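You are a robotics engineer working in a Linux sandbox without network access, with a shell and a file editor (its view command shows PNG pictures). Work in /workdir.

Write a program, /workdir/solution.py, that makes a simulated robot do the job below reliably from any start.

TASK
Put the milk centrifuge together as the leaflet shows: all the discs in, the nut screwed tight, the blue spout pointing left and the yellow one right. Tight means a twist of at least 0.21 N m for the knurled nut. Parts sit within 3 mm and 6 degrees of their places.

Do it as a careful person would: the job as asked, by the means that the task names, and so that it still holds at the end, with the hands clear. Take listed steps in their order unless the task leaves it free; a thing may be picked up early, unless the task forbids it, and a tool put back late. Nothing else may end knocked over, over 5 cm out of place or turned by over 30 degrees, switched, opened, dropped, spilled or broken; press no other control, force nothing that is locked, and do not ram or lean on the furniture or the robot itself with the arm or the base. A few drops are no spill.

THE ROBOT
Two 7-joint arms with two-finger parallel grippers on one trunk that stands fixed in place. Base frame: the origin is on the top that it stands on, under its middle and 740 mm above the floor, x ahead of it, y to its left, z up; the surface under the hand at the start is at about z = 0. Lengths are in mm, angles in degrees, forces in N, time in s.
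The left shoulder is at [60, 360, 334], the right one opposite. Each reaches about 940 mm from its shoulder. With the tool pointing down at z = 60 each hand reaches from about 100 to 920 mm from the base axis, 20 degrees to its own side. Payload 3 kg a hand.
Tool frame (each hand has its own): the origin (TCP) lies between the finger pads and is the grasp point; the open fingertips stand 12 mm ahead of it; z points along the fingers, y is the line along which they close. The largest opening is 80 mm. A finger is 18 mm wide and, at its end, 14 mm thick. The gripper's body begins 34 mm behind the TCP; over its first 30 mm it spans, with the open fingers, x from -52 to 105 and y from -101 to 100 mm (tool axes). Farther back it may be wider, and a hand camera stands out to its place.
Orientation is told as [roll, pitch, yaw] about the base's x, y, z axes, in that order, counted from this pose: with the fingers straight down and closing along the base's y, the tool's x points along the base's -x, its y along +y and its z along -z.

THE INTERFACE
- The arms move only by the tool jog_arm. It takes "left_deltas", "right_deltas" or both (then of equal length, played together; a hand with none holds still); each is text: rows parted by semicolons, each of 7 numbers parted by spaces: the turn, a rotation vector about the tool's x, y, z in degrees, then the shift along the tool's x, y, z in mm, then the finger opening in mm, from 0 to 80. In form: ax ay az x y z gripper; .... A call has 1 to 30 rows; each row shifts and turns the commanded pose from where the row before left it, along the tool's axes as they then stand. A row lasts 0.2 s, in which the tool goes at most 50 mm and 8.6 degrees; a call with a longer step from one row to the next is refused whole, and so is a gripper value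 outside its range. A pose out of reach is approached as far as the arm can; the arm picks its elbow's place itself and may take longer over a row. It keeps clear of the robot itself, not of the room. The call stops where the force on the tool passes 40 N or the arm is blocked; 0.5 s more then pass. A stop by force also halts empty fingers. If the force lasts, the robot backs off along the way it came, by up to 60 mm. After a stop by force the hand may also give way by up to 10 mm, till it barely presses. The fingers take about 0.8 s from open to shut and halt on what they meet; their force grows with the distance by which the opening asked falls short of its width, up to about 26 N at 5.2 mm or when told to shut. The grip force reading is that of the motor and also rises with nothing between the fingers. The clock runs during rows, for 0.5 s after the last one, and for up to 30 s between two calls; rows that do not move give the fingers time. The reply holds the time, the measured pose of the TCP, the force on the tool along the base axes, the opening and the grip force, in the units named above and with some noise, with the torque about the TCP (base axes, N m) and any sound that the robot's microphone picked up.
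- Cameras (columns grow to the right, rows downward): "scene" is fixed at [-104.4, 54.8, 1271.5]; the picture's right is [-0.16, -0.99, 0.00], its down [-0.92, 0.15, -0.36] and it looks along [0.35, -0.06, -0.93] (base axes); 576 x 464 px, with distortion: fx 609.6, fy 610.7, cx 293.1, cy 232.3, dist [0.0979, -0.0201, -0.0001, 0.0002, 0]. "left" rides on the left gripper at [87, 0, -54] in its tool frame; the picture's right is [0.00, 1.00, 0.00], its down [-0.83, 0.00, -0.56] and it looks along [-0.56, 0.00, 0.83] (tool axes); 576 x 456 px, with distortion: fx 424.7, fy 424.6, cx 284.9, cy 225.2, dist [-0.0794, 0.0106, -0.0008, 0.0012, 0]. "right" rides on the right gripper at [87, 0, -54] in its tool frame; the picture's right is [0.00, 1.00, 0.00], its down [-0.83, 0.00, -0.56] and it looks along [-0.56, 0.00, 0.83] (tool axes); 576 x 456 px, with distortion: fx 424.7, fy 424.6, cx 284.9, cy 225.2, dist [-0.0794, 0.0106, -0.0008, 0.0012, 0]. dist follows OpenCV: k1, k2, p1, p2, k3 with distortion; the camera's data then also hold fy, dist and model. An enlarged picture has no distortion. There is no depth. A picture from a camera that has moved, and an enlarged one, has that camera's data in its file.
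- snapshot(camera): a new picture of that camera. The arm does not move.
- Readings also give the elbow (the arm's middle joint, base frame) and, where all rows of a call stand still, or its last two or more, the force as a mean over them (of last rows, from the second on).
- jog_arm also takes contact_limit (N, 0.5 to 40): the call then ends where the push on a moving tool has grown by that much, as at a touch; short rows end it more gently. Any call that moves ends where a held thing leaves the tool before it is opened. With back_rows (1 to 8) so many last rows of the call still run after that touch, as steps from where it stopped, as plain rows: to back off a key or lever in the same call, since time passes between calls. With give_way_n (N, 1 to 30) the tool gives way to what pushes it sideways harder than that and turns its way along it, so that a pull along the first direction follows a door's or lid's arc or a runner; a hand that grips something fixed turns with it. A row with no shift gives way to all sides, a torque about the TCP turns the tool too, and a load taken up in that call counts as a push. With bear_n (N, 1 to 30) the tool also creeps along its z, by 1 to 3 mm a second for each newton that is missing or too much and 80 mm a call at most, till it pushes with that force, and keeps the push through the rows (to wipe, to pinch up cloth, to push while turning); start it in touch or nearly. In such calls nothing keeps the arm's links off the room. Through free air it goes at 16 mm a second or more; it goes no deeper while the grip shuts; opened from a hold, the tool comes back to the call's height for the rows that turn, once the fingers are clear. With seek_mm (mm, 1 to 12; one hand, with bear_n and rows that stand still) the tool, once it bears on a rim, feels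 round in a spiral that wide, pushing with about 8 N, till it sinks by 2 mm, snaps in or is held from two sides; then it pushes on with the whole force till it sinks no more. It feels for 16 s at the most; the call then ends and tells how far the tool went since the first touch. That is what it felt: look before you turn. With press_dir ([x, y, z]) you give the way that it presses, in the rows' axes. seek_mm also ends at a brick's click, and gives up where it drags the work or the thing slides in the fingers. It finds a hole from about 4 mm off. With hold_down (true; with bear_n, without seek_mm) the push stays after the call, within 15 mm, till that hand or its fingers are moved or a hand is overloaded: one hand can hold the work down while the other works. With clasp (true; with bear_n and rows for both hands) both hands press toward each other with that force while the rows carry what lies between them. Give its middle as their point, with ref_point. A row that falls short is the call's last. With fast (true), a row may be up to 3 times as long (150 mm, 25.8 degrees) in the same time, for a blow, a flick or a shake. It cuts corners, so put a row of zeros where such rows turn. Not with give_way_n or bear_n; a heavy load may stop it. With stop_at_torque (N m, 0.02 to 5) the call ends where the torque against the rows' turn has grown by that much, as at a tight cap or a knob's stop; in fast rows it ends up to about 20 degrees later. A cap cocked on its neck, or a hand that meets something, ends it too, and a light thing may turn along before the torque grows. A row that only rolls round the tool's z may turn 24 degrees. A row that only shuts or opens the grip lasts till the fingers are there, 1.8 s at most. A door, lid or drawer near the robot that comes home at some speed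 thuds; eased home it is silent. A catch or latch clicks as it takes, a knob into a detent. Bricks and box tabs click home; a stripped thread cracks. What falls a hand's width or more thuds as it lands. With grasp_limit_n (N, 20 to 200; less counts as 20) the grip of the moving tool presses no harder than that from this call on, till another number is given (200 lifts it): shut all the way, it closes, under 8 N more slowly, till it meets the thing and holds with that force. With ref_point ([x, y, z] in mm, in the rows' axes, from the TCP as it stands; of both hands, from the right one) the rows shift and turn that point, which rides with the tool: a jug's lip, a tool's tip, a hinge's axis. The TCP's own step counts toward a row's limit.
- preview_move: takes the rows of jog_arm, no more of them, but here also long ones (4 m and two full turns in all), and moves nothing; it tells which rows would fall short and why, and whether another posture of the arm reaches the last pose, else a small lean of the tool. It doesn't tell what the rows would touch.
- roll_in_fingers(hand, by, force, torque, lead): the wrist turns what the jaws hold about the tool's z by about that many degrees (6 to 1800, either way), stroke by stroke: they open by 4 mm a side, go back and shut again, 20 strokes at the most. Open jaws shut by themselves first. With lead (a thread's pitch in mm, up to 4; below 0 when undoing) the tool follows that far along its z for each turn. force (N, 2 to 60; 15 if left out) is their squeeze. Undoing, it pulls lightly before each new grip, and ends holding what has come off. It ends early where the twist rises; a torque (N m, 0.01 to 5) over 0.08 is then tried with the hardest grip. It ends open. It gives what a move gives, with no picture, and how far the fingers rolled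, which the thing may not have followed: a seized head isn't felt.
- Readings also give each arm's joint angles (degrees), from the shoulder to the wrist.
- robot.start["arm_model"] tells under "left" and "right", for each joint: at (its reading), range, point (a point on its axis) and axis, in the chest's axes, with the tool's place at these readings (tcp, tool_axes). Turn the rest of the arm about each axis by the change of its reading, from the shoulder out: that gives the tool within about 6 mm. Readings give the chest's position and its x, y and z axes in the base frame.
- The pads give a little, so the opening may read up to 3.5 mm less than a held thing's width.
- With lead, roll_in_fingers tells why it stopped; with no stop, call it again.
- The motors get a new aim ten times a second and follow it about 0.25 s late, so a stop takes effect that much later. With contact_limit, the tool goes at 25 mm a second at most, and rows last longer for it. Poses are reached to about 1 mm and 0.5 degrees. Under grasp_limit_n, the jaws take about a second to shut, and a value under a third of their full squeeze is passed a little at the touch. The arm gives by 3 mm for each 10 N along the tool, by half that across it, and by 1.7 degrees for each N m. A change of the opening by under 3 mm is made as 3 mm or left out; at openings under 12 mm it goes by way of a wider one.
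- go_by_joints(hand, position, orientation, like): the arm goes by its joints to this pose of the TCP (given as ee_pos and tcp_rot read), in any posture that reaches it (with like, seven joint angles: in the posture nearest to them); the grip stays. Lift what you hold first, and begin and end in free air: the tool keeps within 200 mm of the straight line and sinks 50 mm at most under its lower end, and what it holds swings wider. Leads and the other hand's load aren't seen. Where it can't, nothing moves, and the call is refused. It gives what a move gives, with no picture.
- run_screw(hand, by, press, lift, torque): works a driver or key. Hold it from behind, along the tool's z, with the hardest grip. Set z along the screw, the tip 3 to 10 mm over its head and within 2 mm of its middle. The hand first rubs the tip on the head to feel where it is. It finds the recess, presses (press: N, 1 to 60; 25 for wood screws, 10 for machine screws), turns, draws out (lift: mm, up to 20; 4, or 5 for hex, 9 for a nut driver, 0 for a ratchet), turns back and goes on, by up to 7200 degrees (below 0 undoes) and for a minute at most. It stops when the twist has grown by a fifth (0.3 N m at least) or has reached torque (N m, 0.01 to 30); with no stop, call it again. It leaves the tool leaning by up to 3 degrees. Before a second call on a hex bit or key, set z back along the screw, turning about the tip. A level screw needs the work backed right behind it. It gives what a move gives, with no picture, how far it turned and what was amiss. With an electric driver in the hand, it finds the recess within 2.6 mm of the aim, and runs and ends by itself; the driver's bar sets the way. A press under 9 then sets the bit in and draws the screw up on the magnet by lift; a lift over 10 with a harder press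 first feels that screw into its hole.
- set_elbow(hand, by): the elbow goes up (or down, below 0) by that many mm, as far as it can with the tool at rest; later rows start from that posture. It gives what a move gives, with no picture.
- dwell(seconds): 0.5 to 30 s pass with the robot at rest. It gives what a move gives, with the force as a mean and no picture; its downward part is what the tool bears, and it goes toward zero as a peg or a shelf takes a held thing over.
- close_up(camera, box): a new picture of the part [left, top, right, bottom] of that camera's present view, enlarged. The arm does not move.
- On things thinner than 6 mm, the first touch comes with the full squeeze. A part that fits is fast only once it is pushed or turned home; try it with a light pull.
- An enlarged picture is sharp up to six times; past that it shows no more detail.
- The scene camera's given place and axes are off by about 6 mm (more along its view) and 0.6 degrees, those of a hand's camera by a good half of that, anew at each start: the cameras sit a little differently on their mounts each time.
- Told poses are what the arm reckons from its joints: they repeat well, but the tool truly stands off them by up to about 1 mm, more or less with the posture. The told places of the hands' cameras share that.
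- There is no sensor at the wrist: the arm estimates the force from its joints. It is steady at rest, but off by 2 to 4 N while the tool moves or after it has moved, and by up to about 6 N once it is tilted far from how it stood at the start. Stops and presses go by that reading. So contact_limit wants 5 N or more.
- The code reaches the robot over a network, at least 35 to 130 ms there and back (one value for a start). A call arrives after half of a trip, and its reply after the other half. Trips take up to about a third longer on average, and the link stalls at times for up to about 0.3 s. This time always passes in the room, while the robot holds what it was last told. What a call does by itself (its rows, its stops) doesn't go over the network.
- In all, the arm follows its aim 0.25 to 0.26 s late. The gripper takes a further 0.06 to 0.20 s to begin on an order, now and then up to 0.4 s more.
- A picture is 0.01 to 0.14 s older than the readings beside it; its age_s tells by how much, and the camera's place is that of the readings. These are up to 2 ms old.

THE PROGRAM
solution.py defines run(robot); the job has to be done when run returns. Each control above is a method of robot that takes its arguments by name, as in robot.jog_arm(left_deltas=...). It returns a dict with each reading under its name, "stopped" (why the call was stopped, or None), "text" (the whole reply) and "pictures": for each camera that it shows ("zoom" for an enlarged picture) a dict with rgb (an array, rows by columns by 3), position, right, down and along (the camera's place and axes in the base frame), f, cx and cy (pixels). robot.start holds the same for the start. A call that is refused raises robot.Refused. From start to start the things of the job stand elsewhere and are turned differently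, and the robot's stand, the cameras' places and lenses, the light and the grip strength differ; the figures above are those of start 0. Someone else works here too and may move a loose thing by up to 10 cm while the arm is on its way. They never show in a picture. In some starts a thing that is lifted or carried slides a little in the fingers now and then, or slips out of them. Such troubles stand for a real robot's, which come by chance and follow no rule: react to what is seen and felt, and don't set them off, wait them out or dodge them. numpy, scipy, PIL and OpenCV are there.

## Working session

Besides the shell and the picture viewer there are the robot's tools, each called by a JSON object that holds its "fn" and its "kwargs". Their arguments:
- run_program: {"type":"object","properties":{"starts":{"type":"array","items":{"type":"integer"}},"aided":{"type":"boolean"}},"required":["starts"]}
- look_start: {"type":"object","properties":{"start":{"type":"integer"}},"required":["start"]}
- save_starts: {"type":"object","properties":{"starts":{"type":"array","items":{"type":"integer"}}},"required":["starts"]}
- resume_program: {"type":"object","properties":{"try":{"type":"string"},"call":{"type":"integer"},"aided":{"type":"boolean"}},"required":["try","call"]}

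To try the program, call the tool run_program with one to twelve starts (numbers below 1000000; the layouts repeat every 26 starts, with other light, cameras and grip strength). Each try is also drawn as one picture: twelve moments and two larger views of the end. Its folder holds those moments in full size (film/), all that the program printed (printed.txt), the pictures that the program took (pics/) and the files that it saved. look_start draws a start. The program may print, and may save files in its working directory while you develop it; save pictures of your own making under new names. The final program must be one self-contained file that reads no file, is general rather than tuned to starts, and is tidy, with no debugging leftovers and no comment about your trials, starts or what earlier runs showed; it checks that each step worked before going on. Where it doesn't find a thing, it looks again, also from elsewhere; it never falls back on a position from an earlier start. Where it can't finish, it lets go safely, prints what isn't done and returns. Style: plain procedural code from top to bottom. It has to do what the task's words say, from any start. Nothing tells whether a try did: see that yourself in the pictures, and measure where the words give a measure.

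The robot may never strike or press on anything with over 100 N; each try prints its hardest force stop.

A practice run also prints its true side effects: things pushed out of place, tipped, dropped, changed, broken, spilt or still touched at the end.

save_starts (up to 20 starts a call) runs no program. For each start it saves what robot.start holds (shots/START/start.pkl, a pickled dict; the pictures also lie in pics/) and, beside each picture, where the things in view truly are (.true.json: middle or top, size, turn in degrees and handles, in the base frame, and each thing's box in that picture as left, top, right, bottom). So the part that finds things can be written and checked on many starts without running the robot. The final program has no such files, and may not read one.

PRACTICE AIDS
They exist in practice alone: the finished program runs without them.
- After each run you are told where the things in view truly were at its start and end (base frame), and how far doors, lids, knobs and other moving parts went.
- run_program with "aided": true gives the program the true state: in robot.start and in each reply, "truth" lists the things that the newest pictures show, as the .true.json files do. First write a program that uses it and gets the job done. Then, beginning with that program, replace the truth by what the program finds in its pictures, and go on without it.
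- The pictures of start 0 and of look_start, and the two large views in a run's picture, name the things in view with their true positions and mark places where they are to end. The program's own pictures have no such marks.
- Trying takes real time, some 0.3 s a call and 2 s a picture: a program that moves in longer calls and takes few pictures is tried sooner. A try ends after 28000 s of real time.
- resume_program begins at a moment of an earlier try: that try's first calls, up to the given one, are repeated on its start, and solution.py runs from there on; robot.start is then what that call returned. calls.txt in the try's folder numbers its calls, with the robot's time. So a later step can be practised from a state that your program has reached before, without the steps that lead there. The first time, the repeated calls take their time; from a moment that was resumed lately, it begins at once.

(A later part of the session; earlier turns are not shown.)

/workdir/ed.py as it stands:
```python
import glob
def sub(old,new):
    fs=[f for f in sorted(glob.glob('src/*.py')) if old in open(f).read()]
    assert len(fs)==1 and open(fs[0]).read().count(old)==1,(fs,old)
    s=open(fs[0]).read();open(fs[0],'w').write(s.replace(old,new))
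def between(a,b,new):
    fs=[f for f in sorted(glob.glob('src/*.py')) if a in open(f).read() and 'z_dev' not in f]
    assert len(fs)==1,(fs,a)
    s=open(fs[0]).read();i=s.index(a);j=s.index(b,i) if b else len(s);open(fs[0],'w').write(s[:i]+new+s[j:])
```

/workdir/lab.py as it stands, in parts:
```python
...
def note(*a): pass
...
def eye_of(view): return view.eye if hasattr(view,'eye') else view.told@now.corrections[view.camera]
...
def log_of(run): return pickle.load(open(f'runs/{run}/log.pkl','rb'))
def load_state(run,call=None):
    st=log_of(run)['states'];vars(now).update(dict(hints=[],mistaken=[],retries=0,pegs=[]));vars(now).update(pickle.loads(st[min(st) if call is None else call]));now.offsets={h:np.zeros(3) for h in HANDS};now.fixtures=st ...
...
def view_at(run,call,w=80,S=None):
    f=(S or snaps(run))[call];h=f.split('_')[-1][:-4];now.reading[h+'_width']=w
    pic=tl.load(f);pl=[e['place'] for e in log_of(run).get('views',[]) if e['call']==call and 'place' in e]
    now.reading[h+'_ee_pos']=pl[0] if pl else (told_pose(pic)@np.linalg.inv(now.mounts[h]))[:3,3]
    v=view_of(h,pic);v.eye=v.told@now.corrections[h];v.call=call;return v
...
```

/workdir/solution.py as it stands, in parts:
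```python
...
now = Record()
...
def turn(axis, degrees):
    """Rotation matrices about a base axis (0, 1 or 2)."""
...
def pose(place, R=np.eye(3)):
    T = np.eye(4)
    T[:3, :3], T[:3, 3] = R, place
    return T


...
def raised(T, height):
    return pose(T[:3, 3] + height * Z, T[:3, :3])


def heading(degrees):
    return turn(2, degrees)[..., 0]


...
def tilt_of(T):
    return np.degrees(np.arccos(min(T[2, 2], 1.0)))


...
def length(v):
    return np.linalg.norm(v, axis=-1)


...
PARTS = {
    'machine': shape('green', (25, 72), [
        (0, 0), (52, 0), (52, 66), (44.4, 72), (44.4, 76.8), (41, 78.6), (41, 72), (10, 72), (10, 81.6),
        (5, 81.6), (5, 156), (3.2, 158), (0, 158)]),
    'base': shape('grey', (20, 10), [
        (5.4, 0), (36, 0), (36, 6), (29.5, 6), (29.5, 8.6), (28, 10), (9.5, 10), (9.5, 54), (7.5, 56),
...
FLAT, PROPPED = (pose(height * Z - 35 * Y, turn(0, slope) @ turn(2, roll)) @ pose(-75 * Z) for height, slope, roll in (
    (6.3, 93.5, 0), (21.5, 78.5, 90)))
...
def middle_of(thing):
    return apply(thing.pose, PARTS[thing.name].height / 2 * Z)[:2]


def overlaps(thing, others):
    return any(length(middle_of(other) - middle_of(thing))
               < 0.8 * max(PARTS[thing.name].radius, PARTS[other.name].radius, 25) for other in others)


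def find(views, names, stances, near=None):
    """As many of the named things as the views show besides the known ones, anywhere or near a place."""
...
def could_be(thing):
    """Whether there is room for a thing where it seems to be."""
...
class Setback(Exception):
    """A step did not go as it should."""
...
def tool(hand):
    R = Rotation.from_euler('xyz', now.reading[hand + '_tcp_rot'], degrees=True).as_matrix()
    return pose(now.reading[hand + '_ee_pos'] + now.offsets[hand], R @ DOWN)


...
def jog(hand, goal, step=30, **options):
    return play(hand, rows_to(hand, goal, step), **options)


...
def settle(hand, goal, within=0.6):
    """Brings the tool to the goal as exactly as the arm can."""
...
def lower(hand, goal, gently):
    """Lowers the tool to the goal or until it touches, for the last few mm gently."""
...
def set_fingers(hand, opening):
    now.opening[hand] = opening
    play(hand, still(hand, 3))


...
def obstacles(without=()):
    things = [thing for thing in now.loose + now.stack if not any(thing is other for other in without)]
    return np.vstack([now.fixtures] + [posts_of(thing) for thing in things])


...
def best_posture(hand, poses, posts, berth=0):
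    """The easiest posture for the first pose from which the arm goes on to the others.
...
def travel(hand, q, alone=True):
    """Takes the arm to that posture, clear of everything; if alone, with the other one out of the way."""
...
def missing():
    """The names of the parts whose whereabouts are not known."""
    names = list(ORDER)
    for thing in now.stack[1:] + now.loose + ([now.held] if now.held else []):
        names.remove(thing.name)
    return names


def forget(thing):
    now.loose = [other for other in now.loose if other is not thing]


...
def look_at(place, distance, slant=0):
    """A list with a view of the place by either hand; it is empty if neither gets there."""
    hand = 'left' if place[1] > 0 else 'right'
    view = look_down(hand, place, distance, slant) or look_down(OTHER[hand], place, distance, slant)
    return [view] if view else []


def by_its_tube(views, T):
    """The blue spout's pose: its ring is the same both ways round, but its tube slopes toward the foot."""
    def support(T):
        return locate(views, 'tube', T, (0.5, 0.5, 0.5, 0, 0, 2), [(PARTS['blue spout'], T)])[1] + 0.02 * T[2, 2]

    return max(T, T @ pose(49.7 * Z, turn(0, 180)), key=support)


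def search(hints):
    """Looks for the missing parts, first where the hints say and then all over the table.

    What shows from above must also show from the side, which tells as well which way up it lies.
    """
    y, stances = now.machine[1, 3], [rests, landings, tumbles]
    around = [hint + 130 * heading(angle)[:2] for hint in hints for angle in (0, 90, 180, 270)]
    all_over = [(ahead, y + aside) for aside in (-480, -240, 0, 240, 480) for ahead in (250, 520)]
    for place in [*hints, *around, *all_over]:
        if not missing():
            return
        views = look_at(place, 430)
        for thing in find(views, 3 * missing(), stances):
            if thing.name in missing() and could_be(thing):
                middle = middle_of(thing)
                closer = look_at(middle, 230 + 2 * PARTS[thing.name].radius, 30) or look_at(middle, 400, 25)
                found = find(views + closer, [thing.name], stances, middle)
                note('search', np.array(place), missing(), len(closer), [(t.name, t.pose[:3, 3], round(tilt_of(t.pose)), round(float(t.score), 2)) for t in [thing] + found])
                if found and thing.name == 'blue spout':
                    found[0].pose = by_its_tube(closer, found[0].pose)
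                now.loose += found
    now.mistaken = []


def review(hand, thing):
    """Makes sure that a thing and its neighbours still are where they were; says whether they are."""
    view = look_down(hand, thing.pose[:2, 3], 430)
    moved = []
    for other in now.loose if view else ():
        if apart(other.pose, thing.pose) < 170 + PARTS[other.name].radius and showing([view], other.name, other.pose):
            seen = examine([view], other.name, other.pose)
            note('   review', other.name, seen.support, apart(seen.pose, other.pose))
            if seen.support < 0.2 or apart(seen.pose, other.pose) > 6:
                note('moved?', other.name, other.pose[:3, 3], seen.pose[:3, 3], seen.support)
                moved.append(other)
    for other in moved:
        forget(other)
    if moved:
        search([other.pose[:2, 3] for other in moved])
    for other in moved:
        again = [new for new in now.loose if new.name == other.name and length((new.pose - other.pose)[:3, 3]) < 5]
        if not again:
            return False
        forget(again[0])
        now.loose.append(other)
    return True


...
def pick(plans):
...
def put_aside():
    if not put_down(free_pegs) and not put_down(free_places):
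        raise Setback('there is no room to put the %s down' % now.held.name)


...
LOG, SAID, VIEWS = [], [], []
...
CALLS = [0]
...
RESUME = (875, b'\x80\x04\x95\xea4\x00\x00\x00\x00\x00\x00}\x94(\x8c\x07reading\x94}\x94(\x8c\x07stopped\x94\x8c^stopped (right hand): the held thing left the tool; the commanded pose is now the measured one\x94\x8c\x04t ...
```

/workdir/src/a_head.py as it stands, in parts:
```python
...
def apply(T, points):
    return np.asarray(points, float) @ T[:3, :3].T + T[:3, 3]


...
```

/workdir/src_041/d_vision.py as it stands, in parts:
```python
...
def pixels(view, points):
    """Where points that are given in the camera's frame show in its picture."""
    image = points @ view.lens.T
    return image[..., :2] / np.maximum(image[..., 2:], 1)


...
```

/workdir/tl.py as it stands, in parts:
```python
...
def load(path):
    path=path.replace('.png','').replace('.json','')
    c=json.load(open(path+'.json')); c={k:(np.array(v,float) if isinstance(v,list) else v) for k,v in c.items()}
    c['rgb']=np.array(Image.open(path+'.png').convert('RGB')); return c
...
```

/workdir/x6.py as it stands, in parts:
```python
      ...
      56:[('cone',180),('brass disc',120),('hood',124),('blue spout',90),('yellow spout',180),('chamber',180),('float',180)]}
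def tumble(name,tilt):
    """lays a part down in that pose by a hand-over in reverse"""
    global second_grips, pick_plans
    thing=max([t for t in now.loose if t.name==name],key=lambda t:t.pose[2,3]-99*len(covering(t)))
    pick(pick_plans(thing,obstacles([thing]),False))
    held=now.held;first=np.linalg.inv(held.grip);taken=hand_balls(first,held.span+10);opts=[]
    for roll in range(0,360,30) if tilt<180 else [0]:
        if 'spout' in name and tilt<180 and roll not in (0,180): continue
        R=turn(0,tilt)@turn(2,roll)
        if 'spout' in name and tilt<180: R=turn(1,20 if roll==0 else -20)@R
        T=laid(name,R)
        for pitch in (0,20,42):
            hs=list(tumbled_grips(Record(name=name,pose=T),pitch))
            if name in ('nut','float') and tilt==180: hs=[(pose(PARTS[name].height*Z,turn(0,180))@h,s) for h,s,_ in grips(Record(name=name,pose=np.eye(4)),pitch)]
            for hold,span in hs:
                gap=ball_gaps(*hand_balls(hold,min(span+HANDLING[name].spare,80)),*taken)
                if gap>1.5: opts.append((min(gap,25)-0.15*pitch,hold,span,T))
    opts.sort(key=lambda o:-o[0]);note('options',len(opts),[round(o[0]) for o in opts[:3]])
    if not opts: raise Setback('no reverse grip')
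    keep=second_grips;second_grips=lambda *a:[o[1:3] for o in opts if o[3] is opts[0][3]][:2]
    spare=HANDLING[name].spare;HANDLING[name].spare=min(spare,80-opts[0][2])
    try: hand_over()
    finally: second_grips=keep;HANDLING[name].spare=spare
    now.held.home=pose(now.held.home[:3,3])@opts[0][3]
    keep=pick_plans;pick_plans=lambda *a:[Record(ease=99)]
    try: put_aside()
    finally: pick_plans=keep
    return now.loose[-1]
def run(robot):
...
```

```bash
cd /workdir; ls runs/043_start81 | head; head -50 runs/043_start81/notes.txt | cut -c1-220; sed -n '868,882p' runs/043_start81/calls.txt | cut -c1-160;  sed -n '868,882p' runs/042_start81/calls.txt | cut -c1-160
```

```text
calls.txt
film
film.png
log.pkl
notes.txt
pics
printed.txt
solution.py
875|1198|1288 ===== tap
879|1221|1333 search [ 505.4 -136.6] ['tap'] 1 [('tap', array([ 558.4, -133.5,    0. ]), 0, 0.38)]
882|1240|1372 search [ 505.4 -136.6] ['tap'] 1 [('tap', array([291. ,  69.3,  10.9]), 94, 0.27)]
885|1261|1417 search [ 505.4 -136.6] ['tap'] 1 [('tap', array([ 462.7, -116.5,    0. ]), 0, 0.25)]
889|1299|1491 search [ 635.4 -136.6] ['tap'] 1 [('tap', array([ 465.4, -117. ,    0. ]), 0, 0.24)]
894|1336|1557 search [505.4  -6.6] ['tap'] 1 [('tap', array([541.1,  -3.9,   0. ]), 0, 0.28)]
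896|1352|1589 search [505.4  -6.6] ['tap'] 1 [('tap', array([526.1, -24.2,   0. ]), 0, 0.23)]
899|1373|1627 search [505.4  -6.6] ['tap'] 1 [('tap', array([587.1,  11.9,   0. ]), 0, 0.23), ('tap', array([603.8,  39.7,  13.3]), 85, 0.24)]
901|1389|1644    review tap 0.21 2.98
901|1389|1644 plan tap left [ 29.4  35.6   7.4 107.3  -1.7  32.8  31. ] pitch 0 span 14 98.17 12.34
906|1395|1650 measured tap [604.7  34.5   9.9] [ 0.9 -5.2 -3.3] tilt 84.10 0.33
908|1396|1653 measured tap [606.4  34.5   9.4] [ 1.7 -0.  -0.5] tilt 84.66 0.25
911|1401|1658    lower  -0.07
911|1401|1658 down [ 0.3 -0.  -0.1] [0.4, -2.1, -1.0]
912|1403|1660 shut 0.00 17.50 [0.3, -2.0, -1.0]
913|1404|1662 SETBACK the fingers have missed the tap
914|1406|1665 ===== tap
920|1424|1711 search [606.4  34.5] ['tap'] 1 [('tap', array([ 591.4, -159.7,    0. ]), 0, 0.32), ('tap', array([ 591.4, -157.2,    0. ]), 0, 0.24)]
922|1441|1730    review tap 0.12 2.85
922|1441|1730 moved? tap [ 591.4 -157.2    0. ] [ 590.3 -159.7    0. ] 0.12
926|1454|1773 search [ 591.4 -157.2] ['tap'] 1 [('tap', array([ 513.9, -266.5,   16.1]), 88, 0.29), ('tap', array([ 586.6, -280.9,    0. ]), 0, 0.24)]
926|1454|1773 SETBACK something has been moved
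927|1474|1796 ===== tap
929|1476|1801    review tap 0.22 7.14
929|1476|1801 moved? tap [ 586.6 -280.9    0. ] [ 579.5 -281.5    0. ] 0.22
933|1489|1838 search [ 586.6 -280.9] ['tap'] 1 [('tap', array([ 653.2, -469.3,    1.5]), 71, 0.38)]
935|1505|1867 search [ 586.6 -280.9] ['tap'] 1 [('tap', array([ 656.9, -528.7,   12. ]), 84, 0.26)]
937|1521|1898 search [ 586.6 -280.9] ['tap'] 1 [('tap', array([ 464.7, -519.4,   14.7]), 84, 0.25), ('tap', array([ 499.8, -455. ,    0. ]), 0, 0.24)]
937|1521|1898 SETBACK something has been moved
938|1538|1915 ===== tap
940|1540|1919    review tap 0.21 0.55
940|1540|1919 plan tap right [-30.8   3.6  18.3 147.1  -2.3  29.5  76. ] pitch 0 span 14 97.36 99
944|1545|1926 measured tap [ 504.5 -460.8    0.6] [ 4.7 -5.8  0.6] tilt 0.00 0.10
944|1545|1926    level [ 504.8 -460.5    0. ] 0.10
944|1545|1926 SETBACK the tap is not where it was
945|1548|1927 ===== tap
949|1563|1963 search [ 499.8 -455. ] ['tap'] 1 [('tap', array([ 608.2, -459.4,   19.1]), 90, 0.6), ('tap', array([ 608.1, -458.8,   19.4]), 90, 0.58)]
951|1580|1975    review tap 0.67 0.42
951|1580|1975 plan tap right [-25.   17.4   6.2 138.4 104.7  28.   26. ] pitch 42 span 44 74.55 99
956|1587|1981 measured tap [ 608.7 -458.4   17.7] [ 0.6  0.4 -1.6] tilt 90.91 0.50
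958|1588|1983 measured tap [ 608.9 -460.3   18. ] [ 0.2 -1.9  0.2] tilt 90.77 0.05
958|1588|1983 SETBACK the tap is not where it was
959|1591|1985 ===== tap
963|1609|2028 search [ 608.7 -458.4] ['tap'] 1 [('tap', array([ 606.9, -473.8,   11.9]), 76, 0.63), ('tap', array([ 607.3, -473.8,   19.7]), 90, 0.52)]
965|1629|2041    review tap 0.64 0.73
965|1629|2041 plan tap right [  2.4  18.3 -22.2 139.2 108.1  34.1  31. ] pitch 42 span 44 74.55 99
969|1633|2045 measured tap [ 608.  -473.4   17.9] [ 0.8  0.4 -1.8] tilt 91.16 0.53
970|1635|2046 STOPPED jog_arm stopped in row 2 (right hand): the force on the tool passed its limit at 52 N (the readings are from after the
971|1635|2047 measured tap [ 608.4 -474.4   18.2] [ 0.4 -1.   0.3] tilt 91.31 0.12
971|1635|2047 SETBACK the tap is not where it was
868 1197.8 s jog_arm
869 1197.9 s snapshot
870 1199.9 s jog_arm
871 1201.2 s jog_arm
872 1201.3 s snapshot
873 1202.9 s go_by_joints
874 1204.3 s go_by_joints
875 1206.0 s go_by_joints
876 1209.2 s go_by_joints
877 1209.4 s snapshot
878 1220.9 s go_by_joints
879 1221.1 s snapshot
880 1237.0 s go_by_joints
881 1239.5 s go_by_joints
882 1239.6 s snapshot
868 1190.3 s jog_arm
869 1190.4 s snapshot
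870 1192.4 s jog_arm
871 1193.6 s jog_arm
872 1193.8 s snapshot
873 1195.7 s go_by_joints
874 1197.3 s go_by_joints
875 1198.5 s go_by_joints
876 1201.8 s go_by_joints
877 1201.9 s snapshot
878 1211.9 s go_by_joints
879 1212.0 s snapshot
880 1231.4 s go_by_joints
881 1231.5 s snapshot
882 1234.5 s go_by_joints
```

View /workdir/runs/043_start81/film.png

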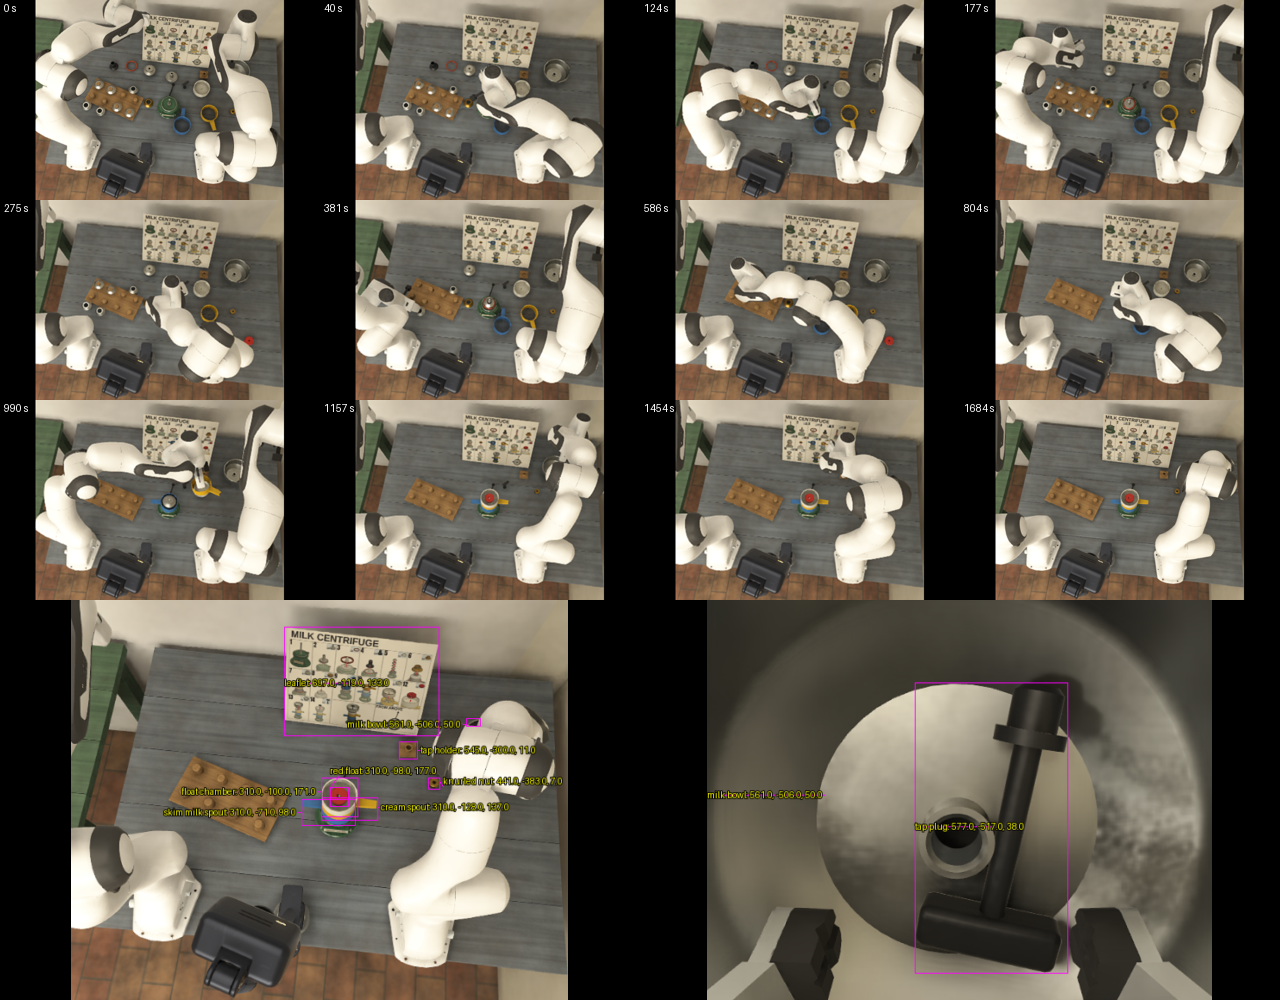

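```bash
cd /workdir; grep -n "^PLACES" runs/041_start52/solution.py; cat exp.py; grep -h "search.*\['tap'\]" runs/0[34][0-9]_*/notes.txt | grep -v "^$" | cut -c1-200 | head -30
```

```text
2151:PLACES= {52: [618.8, 166.4, 360.7], 53: [520.1, 173.5, 395.7], 56: [542.5, 272.9, 350.8]}
"""exp.py RUN checkpoint file: builds an experiment that starts from a checkpoint's knowledge"""
import sys,pickle,glob
s=''.join(open(f).read() for f in sorted(glob.glob('src/*.py')))
st=pickle.load(open(f'runs/{sys.argv[1]}/log.pkl','rb'))['states']
c=max(k for k in st if k<=int(sys.argv[2]))
s+='\n\nSTOP_AFTER=99\nSTATE=%r\n'%st[c]
s+='''
def truth(hand, word):
    r=call('snapshot',camera=hand)
    return [(t['name'],t.get('middle'),t.get('turn',t.get('turned')),{k:v for k,v in t.items() if k not in ('name','middle','turn','size','box','boxes')}) for t in r.get('truth',[]) if word in t['name']]
def run(robot):
    now.pegs=[];vars(now).update(pickle.loads(STATE));now.robot=Counted(robot);now.reading.update(robot.start);CALLS[0]=%d
    try: experiment()
    except Exception: print(traceback.format_exc()[-600:])
    pickle.dump(dict(log=LOG, states=STATES, views=VIEWS), open('log.pkl', 'wb'))
'''%int(sys.argv[2])
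s+=open(sys.argv[3]).read()
open('solution.py','w').write(s)
436|607|730 search [ 415.4 -149.7] ['tap'] []
438|615|742 search [ 545.4 -149.7] ['tap'] [('tap', array([ 417.4, -149.7,   10.9]), 94, 0.29)]
403|581|694 search [ 345.8 -327.5] ['tap'] [('tap', array([ 305.6, -419.6,    0. ]), 0, 0.26)]
477|693|820 search [ 305.6 -419.6] ['tap'] [('tap', array([ 125. , -243.6,    0. ]), 0, 0.23)]
743|922|1884 search [310.3  -0.1] ['tap'] []
745|930|1897 search [440.3  -0.1] ['tap'] [('tap', array([223.8, -27.2,  10.9]), 94, 0.34)]
824|1130|2398 search [ 397.7 -409.9] ['tap'] [('tap', array([ 385.8, -442.1,    0. ]), 0, 0.24)]
833|1148|2420 search [ 385.8 -442.1] ['tap'] [('tap', array([ 372.7, -441.2,    0. ]), 0, 0.25)]
842|1165|2441 search [ 372.7 -441.2] ['tap'] []
844|1173|2453 search [ 502.7 -441.2] ['tap'] []
846|1181|2466 search [ 372.7 -311.2] ['tap'] [('tap', array([ 397.3, -409. ,   10.9]), 94, 0.3)]
850|1191|2480 search [ 397.3 -409. ] ['tap'] []
852|1199|2492 search [ 527.3 -409. ] ['tap'] [('tap', array([ 393.3, -406.5,   10.9]), 94, 0.23)]
856|1208|2506 search [ 393.3 -406.5] ['tap'] []
858|1217|2519 search [ 523.3 -406.5] ['tap'] [('tap', array([ 401.1, -410.8,   10.9]), 94, 0.22)]
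862|1226|2532 search [ 401.1 -410.8] ['tap'] [('tap', array([ 381.4, -424.5,    0. ]), 0, 0.29)]
879|1212|1978 search [ 505.4 -136.6] ['tap'] 1 [('tap', array([325.6,  13.6,  10.9]), 94, 0.29), ('tap', array([325. ,  12.7,  10.9]), 94, 0.23)]
879|1221|1333 search [ 505.4 -136.6] ['tap'] 1 [('tap', array([ 558.4, -133.5,    0. ]), 0, 0.38)]
882|1240|1372 search [ 505.4 -136.6] ['tap'] 1 [('tap', array([291. ,  69.3,  10.9]), 94, 0.27)]
885|1261|1417 search [ 505.4 -136.6] ['tap'] 1 [('tap', array([ 462.7, -116.5,    0. ]), 0, 0.25)]
889|1299|1491 search [ 635.4 -136.6] ['tap'] 1 [('tap', array([ 465.4, -117. ,    0. ]), 0, 0.24)]
894|1336|1557 search [505.4  -6.6] ['tap'] 1 [('tap', array([541.1,  -3.9,   0. ]), 0, 0.28)]
896|1352|1589 search [505.4  -6.6] ['tap'] 1 [('tap', array([526.1, -24.2,   0. ]), 0, 0.23)]
899|1373|1627 search [505.4  -6.6] ['tap'] 1 [('tap', array([587.1,  11.9,   0. ]), 0, 0.23), ('tap', array([603.8,  39.7,  13.3]), 85, 0.24)]
920|1424|1711 search [606.4  34.5] ['tap'] 1 [('tap', array([ 591.4, -159.7,    0. ]), 0, 0.32), ('tap', array([ 591.4, -157.2,    0. ]), 0, 0.24)]
926|1454|1773 search [ 591.4 -157.2] ['tap'] 1 [('tap', array([ 513.9, -266.5,   16.1]), 88, 0.29), ('tap', array([ 586.6, -280.9,    0. ]), 0, 0.24)]
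933|1489|1838 search [ 586.6 -280.9] ['tap'] 1 [('tap', array([ 653.2, -469.3,    1.5]), 71, 0.38)]
935|1505|1867 search [ 586.6 -280.9] ['tap'] 1 [('tap', array([ 656.9, -528.7,   12. ]), 84, 0.26)]
937|1521|1898 search [ 586.6 -280.9] ['tap'] 1 [('tap', array([ 464.7, -519.4,   14.7]), 84, 0.25), ('tap', array([ 499.8, -455. ,    0. ]), 0, 0.24)]
949|1563|1963 search [ 499.8 -455. ] ['tap'] 1 [('tap', array([ 608.2, -459.4,   19.1]), 90, 0.6), ('tap', array([ 608.1, -458.8,   19.4]), 90, 0.58)]
```

```bash
cd /workdir; python3 - <<'E'
from ed import *
between("def search(hints):","def review(hand, thing):",'''def search(hints):
    """Looks for the missing parts, first where the hints say and then all over the table.

    What shows from above must also show from the side, which tells as well which way up it lies.
    A faint sighting counts only if there is no better one.
    """
    y, stances, faint = now.machine[1, 3], [rests, landings, tumbles], []
    around = [hint + 130 * heading(angle)[:2] for hint in hints for angle in (0, 90, 180, 270)]
    all_over = [(ahead, y + aside) for aside in (-480, -240, 0, 240, 480) for ahead in (250, 520)]
    for place in [*hints, *around, *all_over]:
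        if not missing():
            return
        views = look_at(place, 430)
        for thing in find(views, 3 * missing(), stances):
            if thing.name in missing() and could_be(thing) and not overlaps(thing, faint):
                middle = middle_of(thing)
                closer = look_at(middle, 230 + 2 * PARTS[thing.name].radius, 30) or look_at(middle, 400, 25)
                note('search', np.array(place), missing(), len(closer), thing.name, thing.pose[:3, 3], round(tilt_of(thing.pose)), thing.score)
                for found in find(views + closer, [thing.name], stances, middle):
                    if found.name == 'blue spout':
                        found.pose = by_its_tube(closer, found.pose)
                    note('   search gives', found.pose[:3, 3], round(tilt_of(found.pose)), found.score)
                    (now.loose if found.score > 0.28 else faint).append(found)
    for thing in sorted(faint, key=lambda thing: -thing.score):
        if thing.name in missing() and could_be(thing):
            now.loose.append(thing)
    now.mistaken = []


''')
s=open('x6.py').read()
head=s[s.index('def tumble('):s.index('def run(robot)')]
open('x7.py','w').write('''
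STOP_AFTER=99;RESUME=None
PLACES= {52: [618.8, 166.4, 360.7], 53: [520.1, 173.5, 395.7], 56: [542.5, 272.9, 350.8]}
'''+head+'''
def prop_tap():
    global pick_plans, APPROACHES
    keep,old=pick_plans,APPROACHES
    t=[t for t in now.loose if t.name=='tap'][0]
    APPROACHES=[(42,65)]
    ps=[p for p in pick_plans(t,obstacles([t]),False) if p.span==14 and (PROPPED@np.linalg.inv(p.grip))[2,2]<-0.7]
    APPROACHES=old
    pick(ps);now.held.home=pose([420,now.machine[1,3]+250,0])@PROPPED
    pick_plans=lambda *a:[Record(ease=99)]
    put_aside();pick_plans=keep
    t=now.loose[-1];forget(t);search([middle_of(t)]);t=now.loose[-1];note('PROPPED',t.pose)
    goal=pose(now.machine[:3,3]+(14,114,6),turn(2,52)@PROPPED[:3,:3])
    APPROACHES=[(-22,45)]
    ps=[p for p in pick_plans(t,obstacles([t]),False) if best_posture(p.hand,[raised(goal@np.linalg.inv(p.grip),45),goal@np.linalg.inv(p.grip)],obstacles([t]))[0]>0]
    APPROACHES=old
    note('ways',len(ps))
    pick(ps);h=now.held;T=goal@np.linalg.inv(h.grip)
    travel(h.hand,best_posture(h.hand,[raised(T,45),T],obstacles())[1]);settle(h.hand,raised(T,14),1);lower(h.hand,raised(T,-3),7)
    set_fingers(h.hand,24);now.held=None;jog(h.hand,raised(tool(h.hand),45),5)
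    now.hints=[goal[:2,3]+(90,-60)]
def lay(name,tilt):
    note('===== lay',name,tilt)
    thing=tumble(name,tilt);forget(thing);c0=CALLS[0]
    search([middle_of(thing)+now.dice.normal(size=2)*35])
    f=[t for t in now.loose if t.name==name]
    note('LAID',name,tilt,'calls',c0,CALLS[0],thing.pose[:3,3],thing.pose[:3,2]*100,'found',[(t.pose[:3,3],t.pose[:3,2]*100) for t in f])
    LOG.append(dict(laid=name,tilt=tilt,calls=(c0,CALLS[0]),pose=thing.pose,found=[t.pose for t in f],call=c0,name=name))
JOBS={52:{'tap':None},53:{'nut':180,'blue spout':90},56:{'nut':90,'blue spout':180,'yellow spout':90,'chamber':180,'tap':None}}
inner=assemble
def assemble(name):
    jobs=JOBS[min(JOBS,key=lambda k:length(np.array(now.robot.start['left_ee_pos'])-PLACES[k]))]
    if name in jobs:
        tilt=jobs.pop(name)
        try: prop_tap() if name=='tap' else lay(name,tilt)
        except Setback: raise
        except Exception: note(traceback.format_exc());raise Setback('experiment')
    inner(name)
''')
E
cat src/*.py x7.py > solution.py; python3 -c "import runpy;runpy.run_path('solution.py')"; python3 - <<'E'
from lab import *
t=pickle.load(open('tap81.pkl','rb'));print(t.pose[:3,:3],turn(2,52)@PROPPED[:3,:3])
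E
```

```text
[[-0.2 -0.6  0.8]
 [ 0.1 -0.8 -0.6]
 [ 1.  -0.   0.2]] [[-0.2 -0.6  0.8]
 [ 0.1 -0.8 -0.6]
 [ 1.   0.   0.2]]
```

{"fn": "run_program", "kwargs": {"starts": [52,53,56], "aided": true}}

```text
start 52: the program ran to its end; ended at 1108 s after 870 calls; force stops 0; side effects: none; picture: runs/044_start52/film.png
truly, at the start (base frame, mm): bowl base middle [509.0, 10.0, 28.0], turned 114.0 degrees; rubber ring middle [609.0, 452.0, 4.0], turned 42.0 degrees; feed cone middle [534.0, 328.0, 24.0], turned -1.0 degrees; cone disc middle [215.0, 288.0, 7.0], turned 165.0 degrees; cone disc middle [299.0, 231.0, 25.0], turned -90.0 degrees; cone disc middle [299.0, 149.0, 25.0], turned -90.0 degrees; cone disc middle [259.0, 22.0, 11.0], turned 141.0 degrees; cone disc middle [381.0, 313.0, 25.0], turned -90.0 degrees; cone disc middle [381.0, 231.0, 25.0], turned -90.0 degrees; cone disc middle [381.0, 149.0, 25.0], turned -90.0 degrees; brass top disc middle [397.0, -3.0, 11.0], turned -42.0 degrees; bowl hood middle [558.0, 218.0, 26.0], turned -132.0 degrees; skim milk spout middle [207.0, -313.0, 26.0], turned -69.0 degrees; cream spout middle [205.0, -540.0, 19.0], turned -143.0 degrees; float chamber middle [445.0, -184.0, 21.0], turned -143.0 degrees; red float middle [616.0, -504.0, 8.0], turned 138.0 degrees
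truly, at the end (base frame, mm): bowl hood middle [310.0, -100.0, 122.0], turned -163.0 degrees; skim milk spout middle [311.0, -71.0, 98.0], turned -90.0 degrees; cream spout middle [310.0, -128.0, 137.0], turned -93.0 degrees; float chamber middle [310.0, -100.0, 171.0], turned -113.0 degrees; milk bowl middle [311.0, -100.0, 222.0], turned -54.0 degrees; tap plug middle [311.0, -100.0, 237.0], turned 91.0 degrees
missing []
Setback: the ring does not come up.
Setback: experiment.
The centrifuge is put together.

start 53: the program ran to its end; ended at 1121 s after 896 calls; force stops 0; side effects: none; picture: runs/044_start53/film.png
truly, at the start (base frame, mm): bowl base middle [601.0, 212.0, 28.0], turned 103.0 degrees; rubber ring middle [530.0, 384.0, 4.0], turned -89.0 degrees; feed cone middle [400.0, 393.0, 24.0], turned -60.0 degrees; cone disc middle [290.0, 416.0, 7.0], turned 139.0 degrees; cone disc middle [313.0, 188.0, 25.0], turned -89.0 degrees; cone disc middle [315.0, 106.0, 25.0], turned -89.0 degrees; cone disc middle [316.0, 24.0, 25.0], turned -89.0 degrees; cone disc middle [393.0, 272.0, 25.0], turned -89.0 degrees; cone disc middle [395.0, 190.0, 25.0], turned -89.0 degrees; cone disc middle [397.0, 108.0, 25.0], turned -89.0 degrees; brass top disc middle [398.0, 26.0, 29.0], turned -89.0 degrees; bowl hood middle [506.0, 248.0, 26.0], turned -90.0 degrees; skim milk spout middle [343.0, -226.0, 26.0], turned -15.0 degrees; cream spout middle [128.0, -498.0, 19.0], turned 179.0 degrees; float chamber middle [514.0, 67.0, 21.0], turned -173.0 degrees; red float middle [295.0, -380.0, 8.0], turned -88.0 degrees
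truly, at the end (base frame, mm): 
missing []
Setback: the nut does not take the thread.
Setback: the nut does not take the thread.
Setback: the nut does not take the thread.
Setback: the nut does not take the thread.
Setback: the nut does not take the thread.
Setback: the nut has tipped in the fingers.
Setback: the nut is not where it was.
Not done: nut, blue spout, yellow spout, chamber, float, tank, tap, pressing the tap home, centring the tank.

start 56: the program ran to its end; ended at 1581 s after 1073 calls; force stops 1, the hardest at 40 N; side effects: none; picture: runs/044_start56/film.png
truly, at the start (base frame, mm): bowl base middle [472.0, 63.0, 28.0], turned 89.0 degrees; rubber ring middle [630.0, 335.0, 4.0], turned 98.0 degrees; feed cone middle [575.0, 196.0, 24.0], turned -56.0 degrees; cone disc middle [263.0, 406.0, 25.0], turned -85.0 degrees; cone disc middle [270.0, 324.0, 25.0], turned -85.0 degrees; cone disc middle [278.0, 243.0, 25.0], turned -85.0 degrees; cone disc middle [332.0, 38.0, 11.0], turned -101.0 degrees; cone disc middle [344.0, 413.0, 25.0], turned -85.0 degrees; cone disc middle [352.0, 332.0, 25.0], turned -85.0 degrees; cone disc middle [360.0, 250.0, 25.0], turned -85.0 degrees; brass top disc middle [367.0, 168.0, 29.0], turned -85.0 degrees; bowl hood middle [486.0, 311.0, 26.0], turned 131.0 degrees; skim milk spout middle [139.0, -156.0, 26.0], turned -71.0 degrees; cream spout middle [370.0, -376.0, 19.0], turned -79.0 degrees; float chamber middle [456.0, -126.0, 21.0], turned 107.0 degrees; red float middle [641.0, -603.0, 8.0], turned -122.0 degrees
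truly, at the end (base frame, mm): skim milk spout middle [309.0, -22.0, 98.0], turned -90.0 degrees; red float middle [311.0, -50.0, 177.0], turned -32.0 degrees; milk bowl middle [309.0, -51.0, 222.0], turned -64.0 degrees; tap plug middle [559.0, -139.0, 41.0], turned 136.0 degrees
missing []
Setback: the base is not where it was.
missing ['base']
Setback: no reverse grip.
Setback: there is no room to put the tap down.
Setback: there is no room to put the tap down.
Setback: there is no room to put the tap down.
Setback: there is no room to put the tap down.
Setback: there is no room to put the tap down.
Setback: there is no room to put the tap down.
Setback: there is no room to put the tap down.
Not done: tap, pressing the tap home, centring the tank.
```

```bash
cd /workdir; grep -A14 "===== tap\|Traceback" runs/044_start52/notes.txt | head -30 | cut -c1-200; echo; grep -A45 "===== lay nut" runs/044_start53/notes.txt | grep -E "LAID|pulled|lowered|SETB|firm" | cut -c1-220;  grep -E "pulled|lowered" runs/044_start53/notes.txt | tail -22 | cut -c1-120; echo; grep -E "== lay|LAID|search|SETB|STOPPED|meeting|offered|Error" runs/044_start56/notes.txt | cut -c1-220; tail -30 runs/044_start56/notes.txt | cut -c1-200
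```

```text
796|1016|1513 Traceback (most recent call last):
  File "solution.py", line 2262, in assemble
    try: prop_tap() if name=='tap' else lay(name,tilt)
         ~~~~~~~~^^
  File "solution.py", line 2236, in prop_tap
    pick(ps);now.held.home=pose([420,now.machine[1,3]+250,0])@PROPPED
    ~~~~^^^^
  File "solution.py", line 1512, in pick
    plan = approach(plans)
  File "solution.py", line 1499, in approach
    thing = plans[0].thing
            ~~~~~^^^
IndexError: list index out of range

796|1016|1513 SETBACK experiment
796|1016|1513 ===== tap
798|1019|1516    review tap 0.30 0.15
798|1019|1516 plan tap right [ -6.7  16.    5.8 128.5  -2.7  35.6 -59. ] pitch 0 span 14 100.39 28.99
803|1024|1520 measured tap [ 605.2 -367.2   -1. ] [ 0.8  1.3 -1. ] tilt 0.00 0.40
803|1024|1520    level [ 604.9 -367.6   -0.1] 0.37
805|1026|1522 measured tap [ 605.2 -366.9   -0.4] [ 0.2  0.8 -0.3] tilt 0.00 0.51
805|1026|1522    level [ 605.1 -367.    -0.2] 0.50
808|1029|1524    lower  0.35
808|1029|1524 down [-0.2 -0.1  0.4] [-1.6, 0.9, 1.7]
809|1030|1526 shut 13.40 30.80 [-1.5, 1.0, 1.7]
810|1030|1526 gripped [-0.1 -0.3 79.3] [ 0.1 -0.1  0.1] 0.45 free [ 0.6 -0.  -0.7] [ 0.1  0.5 -0. ] 0.47
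813|1033|1531 in hand tap same 0.45 slid 0.45 [ 0.1 -0.  -0.3] [ 0.1  0.2 -0. ] 13.40 of 0.47
813|1033|1531 place tap [  0.8 -45.4  37.6 145.4  26.8  75.1 -69. ] 53.40
817|1038|1538 in hand tap same 0.34 slid 0.37 [-0.4  0.   0.6] [-0.   0.1 -0. ] 13.30 of 0.47
819|1039|1540 in hand tap same 0.49 slid 0.54 [-0.9  0.   0.9] [ 0.1 -0.7 -0.6] 13.30 of 0.47

507|654|906 LAID nut 180 calls 503 507 [540.  220.3  14. ] [  -0.   -0. -100.] found [(array([540.6, 218.9,   0. ]), array([  0.,   0., 100.]))]
531|683|939 lowered [-0.2 -0.5  6. ] home 10.00 [0.2, 1.5, -1.6]
535|688|948 pulled 4.70 [1.5, -0.3, -2.2]
615|784|1092 pulled 4.70 [-0.5, -0.1, -1.8]
623|793|1108 lowered [-0.9  0.4  6.6] home 10.00 [-0.2, -3.1, -0.5]
627|798|1119 pulled 5.20 [0.9, 1.4, -2.4]
669|848|1190 lowered [-0.3 -1.  10.3] home 10.00 [-0.1, -1.0, 1.2]
673|853|1201 pulled 5.80 [-0.1, 0.7, -1.3]
681|862|1215 lowered [ 0.6  0.5 11. ] home 10.00 [-1.3, 1.6, 0.3]
685|867|1226 pulled 3.70 [0.6, 0.7, -1.8]
694|877|1243 lowered [-0.4 -1.  10. ] home 10.00 [0.8, 0.4, -1.1]
698|882|1253 pulled 3.70 [0.8, -0.7, -2.2]
733|927|1315 lowered [-0.2 -0.5  8.3] home 10.00 [0.5, 0.7, -0.5]
737|932|1324 pulled 4.60 [1.8, 0.1, -0.7]
745|942|1338 lowered [-0.8 -0.4  5.9] home 10.00 [-0.6, 1.9, -2.1]
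749|947|1347 pulled 5.00 [0.4, 0.5, -2.2]
759|958|1362 lowered [-0.8 -0.2  4.6] home 10.00 [-0.6, 0.9, -1.3]
763|963|1371 pulled 4.80 [-0.3, 2.7, -1.9]
805|1011|1429 lowered [ 0.  -0.3  5.8] home 10.00 [-0.4, -1.1, -2.6]
809|1016|1437 pulled 4.30 [0.6, 1.0, -4.1]
816|1025|1449 lowered [0.3 0.2 5.6] home 10.00 [1.0, 1.3, -2.1]
820|1030|1456 pulled 4.50 [-0.5, 0.1, -1.8]
830|1040|1469 lowered [0.2 0.3 5.6] home 10.00 [0.6, 0.1, -1.7]
834|1046|1476 pulled 4.00 [0.4, 0.2, -2.7]
874|1092|1535 lowered [-0.3 -0.5  5.8] home 10.00 [0.5, 0.7, -1.7]

47|96|152 SETBACK the base is not where it was
52|108|167 search [471.9  62.4] ['base'] 1 base [546.5  15.    0. ] 0 0.37
52|108|172    search gives [546.5  15.1   0. ] 0 0.39
114|180|258 STOPPED jog_arm stopped in row 1 (left hand): the force on the tool passed its limit at 40 N (the readings are from after the 
452|572|855 ===== lay nut 90
475|597|879 SETBACK no reverse grip
593|767|1101 STOPPED jog_arm stopped in row 26 (right hand): the torque grew by the amount asked; the commanded pose is now the measured on
600|776|1177 STOPPED jog_arm stopped in row 5 (right hand): the torque grew by the amount asked; the commanded pose is now the measured one
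607|784|1247 STOPPED jog_arm stopped in row 2 (right hand): the torque grew by the amount asked; the commanded pose is now the measured one
610|788|1281 ===== lay blue spout 180
629|814|1319 meeting 35.91 [487.2 176.1 222.1] [  3.2  14.   -5.5 136.8  77.4  89.7 -19. ] [ 14.9  19.9  10.9 129.3 121.7  77.3  -9. ] [ 0. 46. -1.]
634|837|1354    offered [ 0.9  2.4 -0.8] [ 0.3 -0.7 -0.2] 0.46
636|839|1358    offered [-0.  -0.2  0. ] [-0.   0.1  0.1] 0.47
662|884|1415 search [ 271.  -654.4] ['blue spout'] 1 blue spout [ 278.7 -589.4    0. ] 0 0.47
662|884|1421    search gives [ 279.5 -589.1   49.7] 180 0.39
662|884|1421 LAID blue spout 180 calls 655 662 [ 279.5 -590.6   50.7] [   0.   -0. -100.] found [(array([ 279.5, -589.1,   49.7]), array([   0.,   -0., -100.]))]
679|920|1480 meeting 36.33 [ 474.6 -121.4  219.1] [ 19.9  12.1 -14.5 144.4  96.5  87.5 -19. ] [  8.1  16.2  13.8 138.5 107.7  80.7  11. ] [-33.2  33.2  48. ]
684|950|1514    offered [-0.8 -3.8 -0.6] [0.1 1.4 0.4] 0.34
686|953|1518    offered [0.2 0.8 0.2] [-0.  -0.1 -0.1] 0.41
733|1015|1599 ===== lay yellow spout 90
751|1038|1631 meeting 37.54 [462.3 -78.1 225.4] [ -30.6   64.5   75.4  112.3    0.3   54.8 -179. ] [ 10.4  20.  -13.8 112.8  54.3 109.8   6. ] [-17.   46.6  18.4]
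758|1055|1657    offered [ 0.7  2.5 -0.8] [ 0.2  0.  -0. ] 0.42
760|1058|1661    offered [ 0.1 -0.   0. ] [-0.1  0.1  0.1] 0.41
782|1098|1717 search [ 347.1 -534. ] ['yellow spout'] 1 yellow spout [ 366.7 -547.6   50.2] 90 0.28
782|1098|1725    search gives [ 367.3 -547.    46.8] 90 0.39
782|1098|1725 LAID yellow spout 90 calls 777 782 [ 368.9 -546.2   48.4] [-50.   86.6   0. ] found [(array([ 367.3, -547. ,   46.8]), array([-49.6,  86.8,   0.3]))]
798|1126|1765 meeting 40.59 [ 534.  -146.4  289.2] [ -5.5  10.9  12.9 118.7  50.7  83.1  -9. ] [  0.6  22.4  31.3 103.   39.8  58.4 -64. ] [ 12.1 -45.3  35. ]
803|1145|1790    offered [-0.8 -3.1 -0.1] [-0.   1.   0.8] 0.42
805|1148|1793    offered [ 0.1  0.5 -0. ] [-0.2 -0.3 -0.4] 0.43
850|1214|1889 ===== lay chamber 180
868|1236|1923 meeting 36.07 [473.1  74.2 264. ] [ 21.9  20.8   6.6 128.8 110.6  85.   51. ] [ 20.1  12.3 -24.1 141.6  92.3  85.4 -84. ] [ 0. 46. -1.]
874|1257|1953    offered [ 0.  -2.3  0.4] [-0.5 -0.1  0.2] 0.41
876|1260|1957    offered [-0.2  0.2 -0. ] [-0.  -0.1 -0.1] 0.35
899|1298|2011 search [ 311.5 -287.5] ['chamber'] 1 chamber [ 379.9 -290.3   38.2] 180 0.48
899|1298|2015    search gives [ 380.2 -290.5   39.8] 180 0.37
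899|1298|2015 LAID chamber 180 calls 893 899 [ 379.9 -290.3   40.7] [   0.   -0. -100.] found [(array([ 380.2, -290.5,   39.8]), array([   0.4,   -0.5, -100. ]))]
918|1337|2079 meeting 36.09 [470.2   9.4 267.7] [  7.5  16.1  10.9 135.5 100.5  89.3  51. ] [-12.8  11.6  21.5 141.   99.3  71.9  86. ] [-33.2  33.2  39. ]
924|1368|2126    offered [-0.2  4.  -0.5] [ 1.  -0.5  0.9] 0.47
926|1371|2131    offered [-0.  -0.4 -0.1] [ 0.  -0.   0.1] 0.48
1056|1531|2339 SETBACK there is no room to put the tap down
1057|1534|2345 SETBACK there is no room to put the tap down
1058|1538|2352 SETBACK there is no room to put the tap down
1059|1541|2358 SETBACK there is no room to put the tap down
1060|1544|2365 SETBACK there is no room to put the tap down
1060|1544|2366 SETBACK there is no room to put the tap down
1060|1544|2368 SETBACK there is no room to put the tap down
1020|1488|2280 gripped [  0.2 -62.   77.4] [-0.3  0.8  0. ] 0.44 free [-0.2 -0.3  0.3] [ 0.5  0.1 -0. ] 0.51
1023|1491|2286 in hand tank same 0.50 slid 0.49 [ 0.2  0.2 -0.1] [-0.1  0.1  0. ] 3.00 of 0.51
1023|1491|2286 place tank [ 26.4  -7.   25.9 131.    2.1  63.   81. ] 54.34
1027|1497|2297 in hand tank same 0.36 slid 0.37 [-0.1  0.   0.4] [-0.1  0.1  0. ] 3.00 of 0.51
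1029|1498|2299 in hand tank same 0.38 slid 0.39 [-0.2 -0.   0.5] [-0.1  0.1 -0. ] 3.00 of 0.51
1029|1498|2299 under [  1.2   1.8 168.2] 0.00
1033|1502|2308    lower  2.40
1033|1502|2308 lowered [-0.4  0.1  0.1] home 0.00 [0.0, -1.6, 1.9]
1037|1507|2315 seated tank [-0.4 -0.2  0.3] tilt 0.19 yaw 0.00 0.53
1037|1507|2315    level [-0.3 -0.1  0.2] 0.52
1037|1507|2315 RIGHT
1040|1514|2320    review tap 0.53 0.20
1040|1514|2320 plan tap left [  32.9   37.4    4.7  100.3 -103.5   -3.   -84. ] pitch 42 span 14 71.64 51.83
1045|1520|2326 measured tap [ 557. -140.   -2.] [-0.1 -0.  -2. ] tilt 0.00 0.59
1045|1520|2326    level [ 557.1 -140.    -0.1] 0.51
1047|1522|2328 measured tap [ 557.4 -140.2   -0.6] [ 0.4 -0.1 -0.5] tilt 0.00 0.68
1047|1522|2328    level [ 557.4 -140.2   -0.1] 0.66
1051|1526|2331    lower  -0.02
1051|1526|2331 down [ 0.6 -0.1 -0. ] [3.8, -2.2, 2.8]
1052|1528|2332 shut 14.10 26.70 [4.4, -2.7, 2.4]
1053|1528|2333 gripped [-54.   -0.3  61.5] [ 0.1 -0.1 -0.1] 0.53 free [-2.7 -2.  -2.9] [ 1.  -2.9  1. ] 0.00
1056|1531|2338 in hand tap same 0.00 slid 0.00 [0. 0. 0.] [-0.  0.  0.] 14.10 of 0.00
1056|1531|2339 SETBACK there is no room to put the tap down
1057|1534|2345 SETBACK there is no room to put the tap down
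1058|1538|2352 SETBACK there is no room to put the tap down
1059|1541|2358 SETBACK there is no room to put the tap down
1060|1544|2365 SETBACK there is no room to put the tap down
1060|1544|2366 SETBACK there is no room to put the tap down
1060|1544|2368 SETBACK there is no room to put the tap down
1064|1571|2410    lower  -0.07
```

```bash
cd /workdir; cat > t69.py <<'E'
from lab import *
rows=[]
for run,after in (('044_start53',507),('044_start53',0),('042_start85',608),('042_start83',0)):
    L=log_of(run);W={e['call']:e['width'] for e in L['views']};load_state(run)
    es=[x for x in L['log'] if x.get('name')=='nut' and 'camera' in x and x['call']>after and x['pose'][2,3]<5]
    c0=es[0]['call'];cs=[c for c in sorted(W) if c<c0][-2:]+[es[0]['call'],es[1]['call']];col=[];print(run,cs)
    for c in cs:
        view=view_at(run,c,W[c]);T=es[0]['pose']
        p=pixels(view,apply(np.linalg.inv(eye_of(view))@T,PARTS['nut'].skin));lo,hi=p.min(0),p.max(0);m=(lo+hi)/2;h=(hi-lo).max()/2*1.15
        M=np.array([[180/h,0,180-180/h*m[0]],[0,180/h,180-180/h*m[1]]]);col.append(cv2.warpAffine(np.clip(view.rgb*1.2,0,255).astype(np.uint8),M,(360,360),flags=cv2.INTER_CUBIC))
    rows.append(np.hstack(col))
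Image.fromarray(np.vstack(rows)).save('v/s.png')
E
python3 t69.py
```

```text
044_start53 [507, 509, 513, 515]
044_start53 [454, 458, 465, 467]
042_start85 [608, 611, 616, 618]
042_start83 [455, 459, 463, 465]
```

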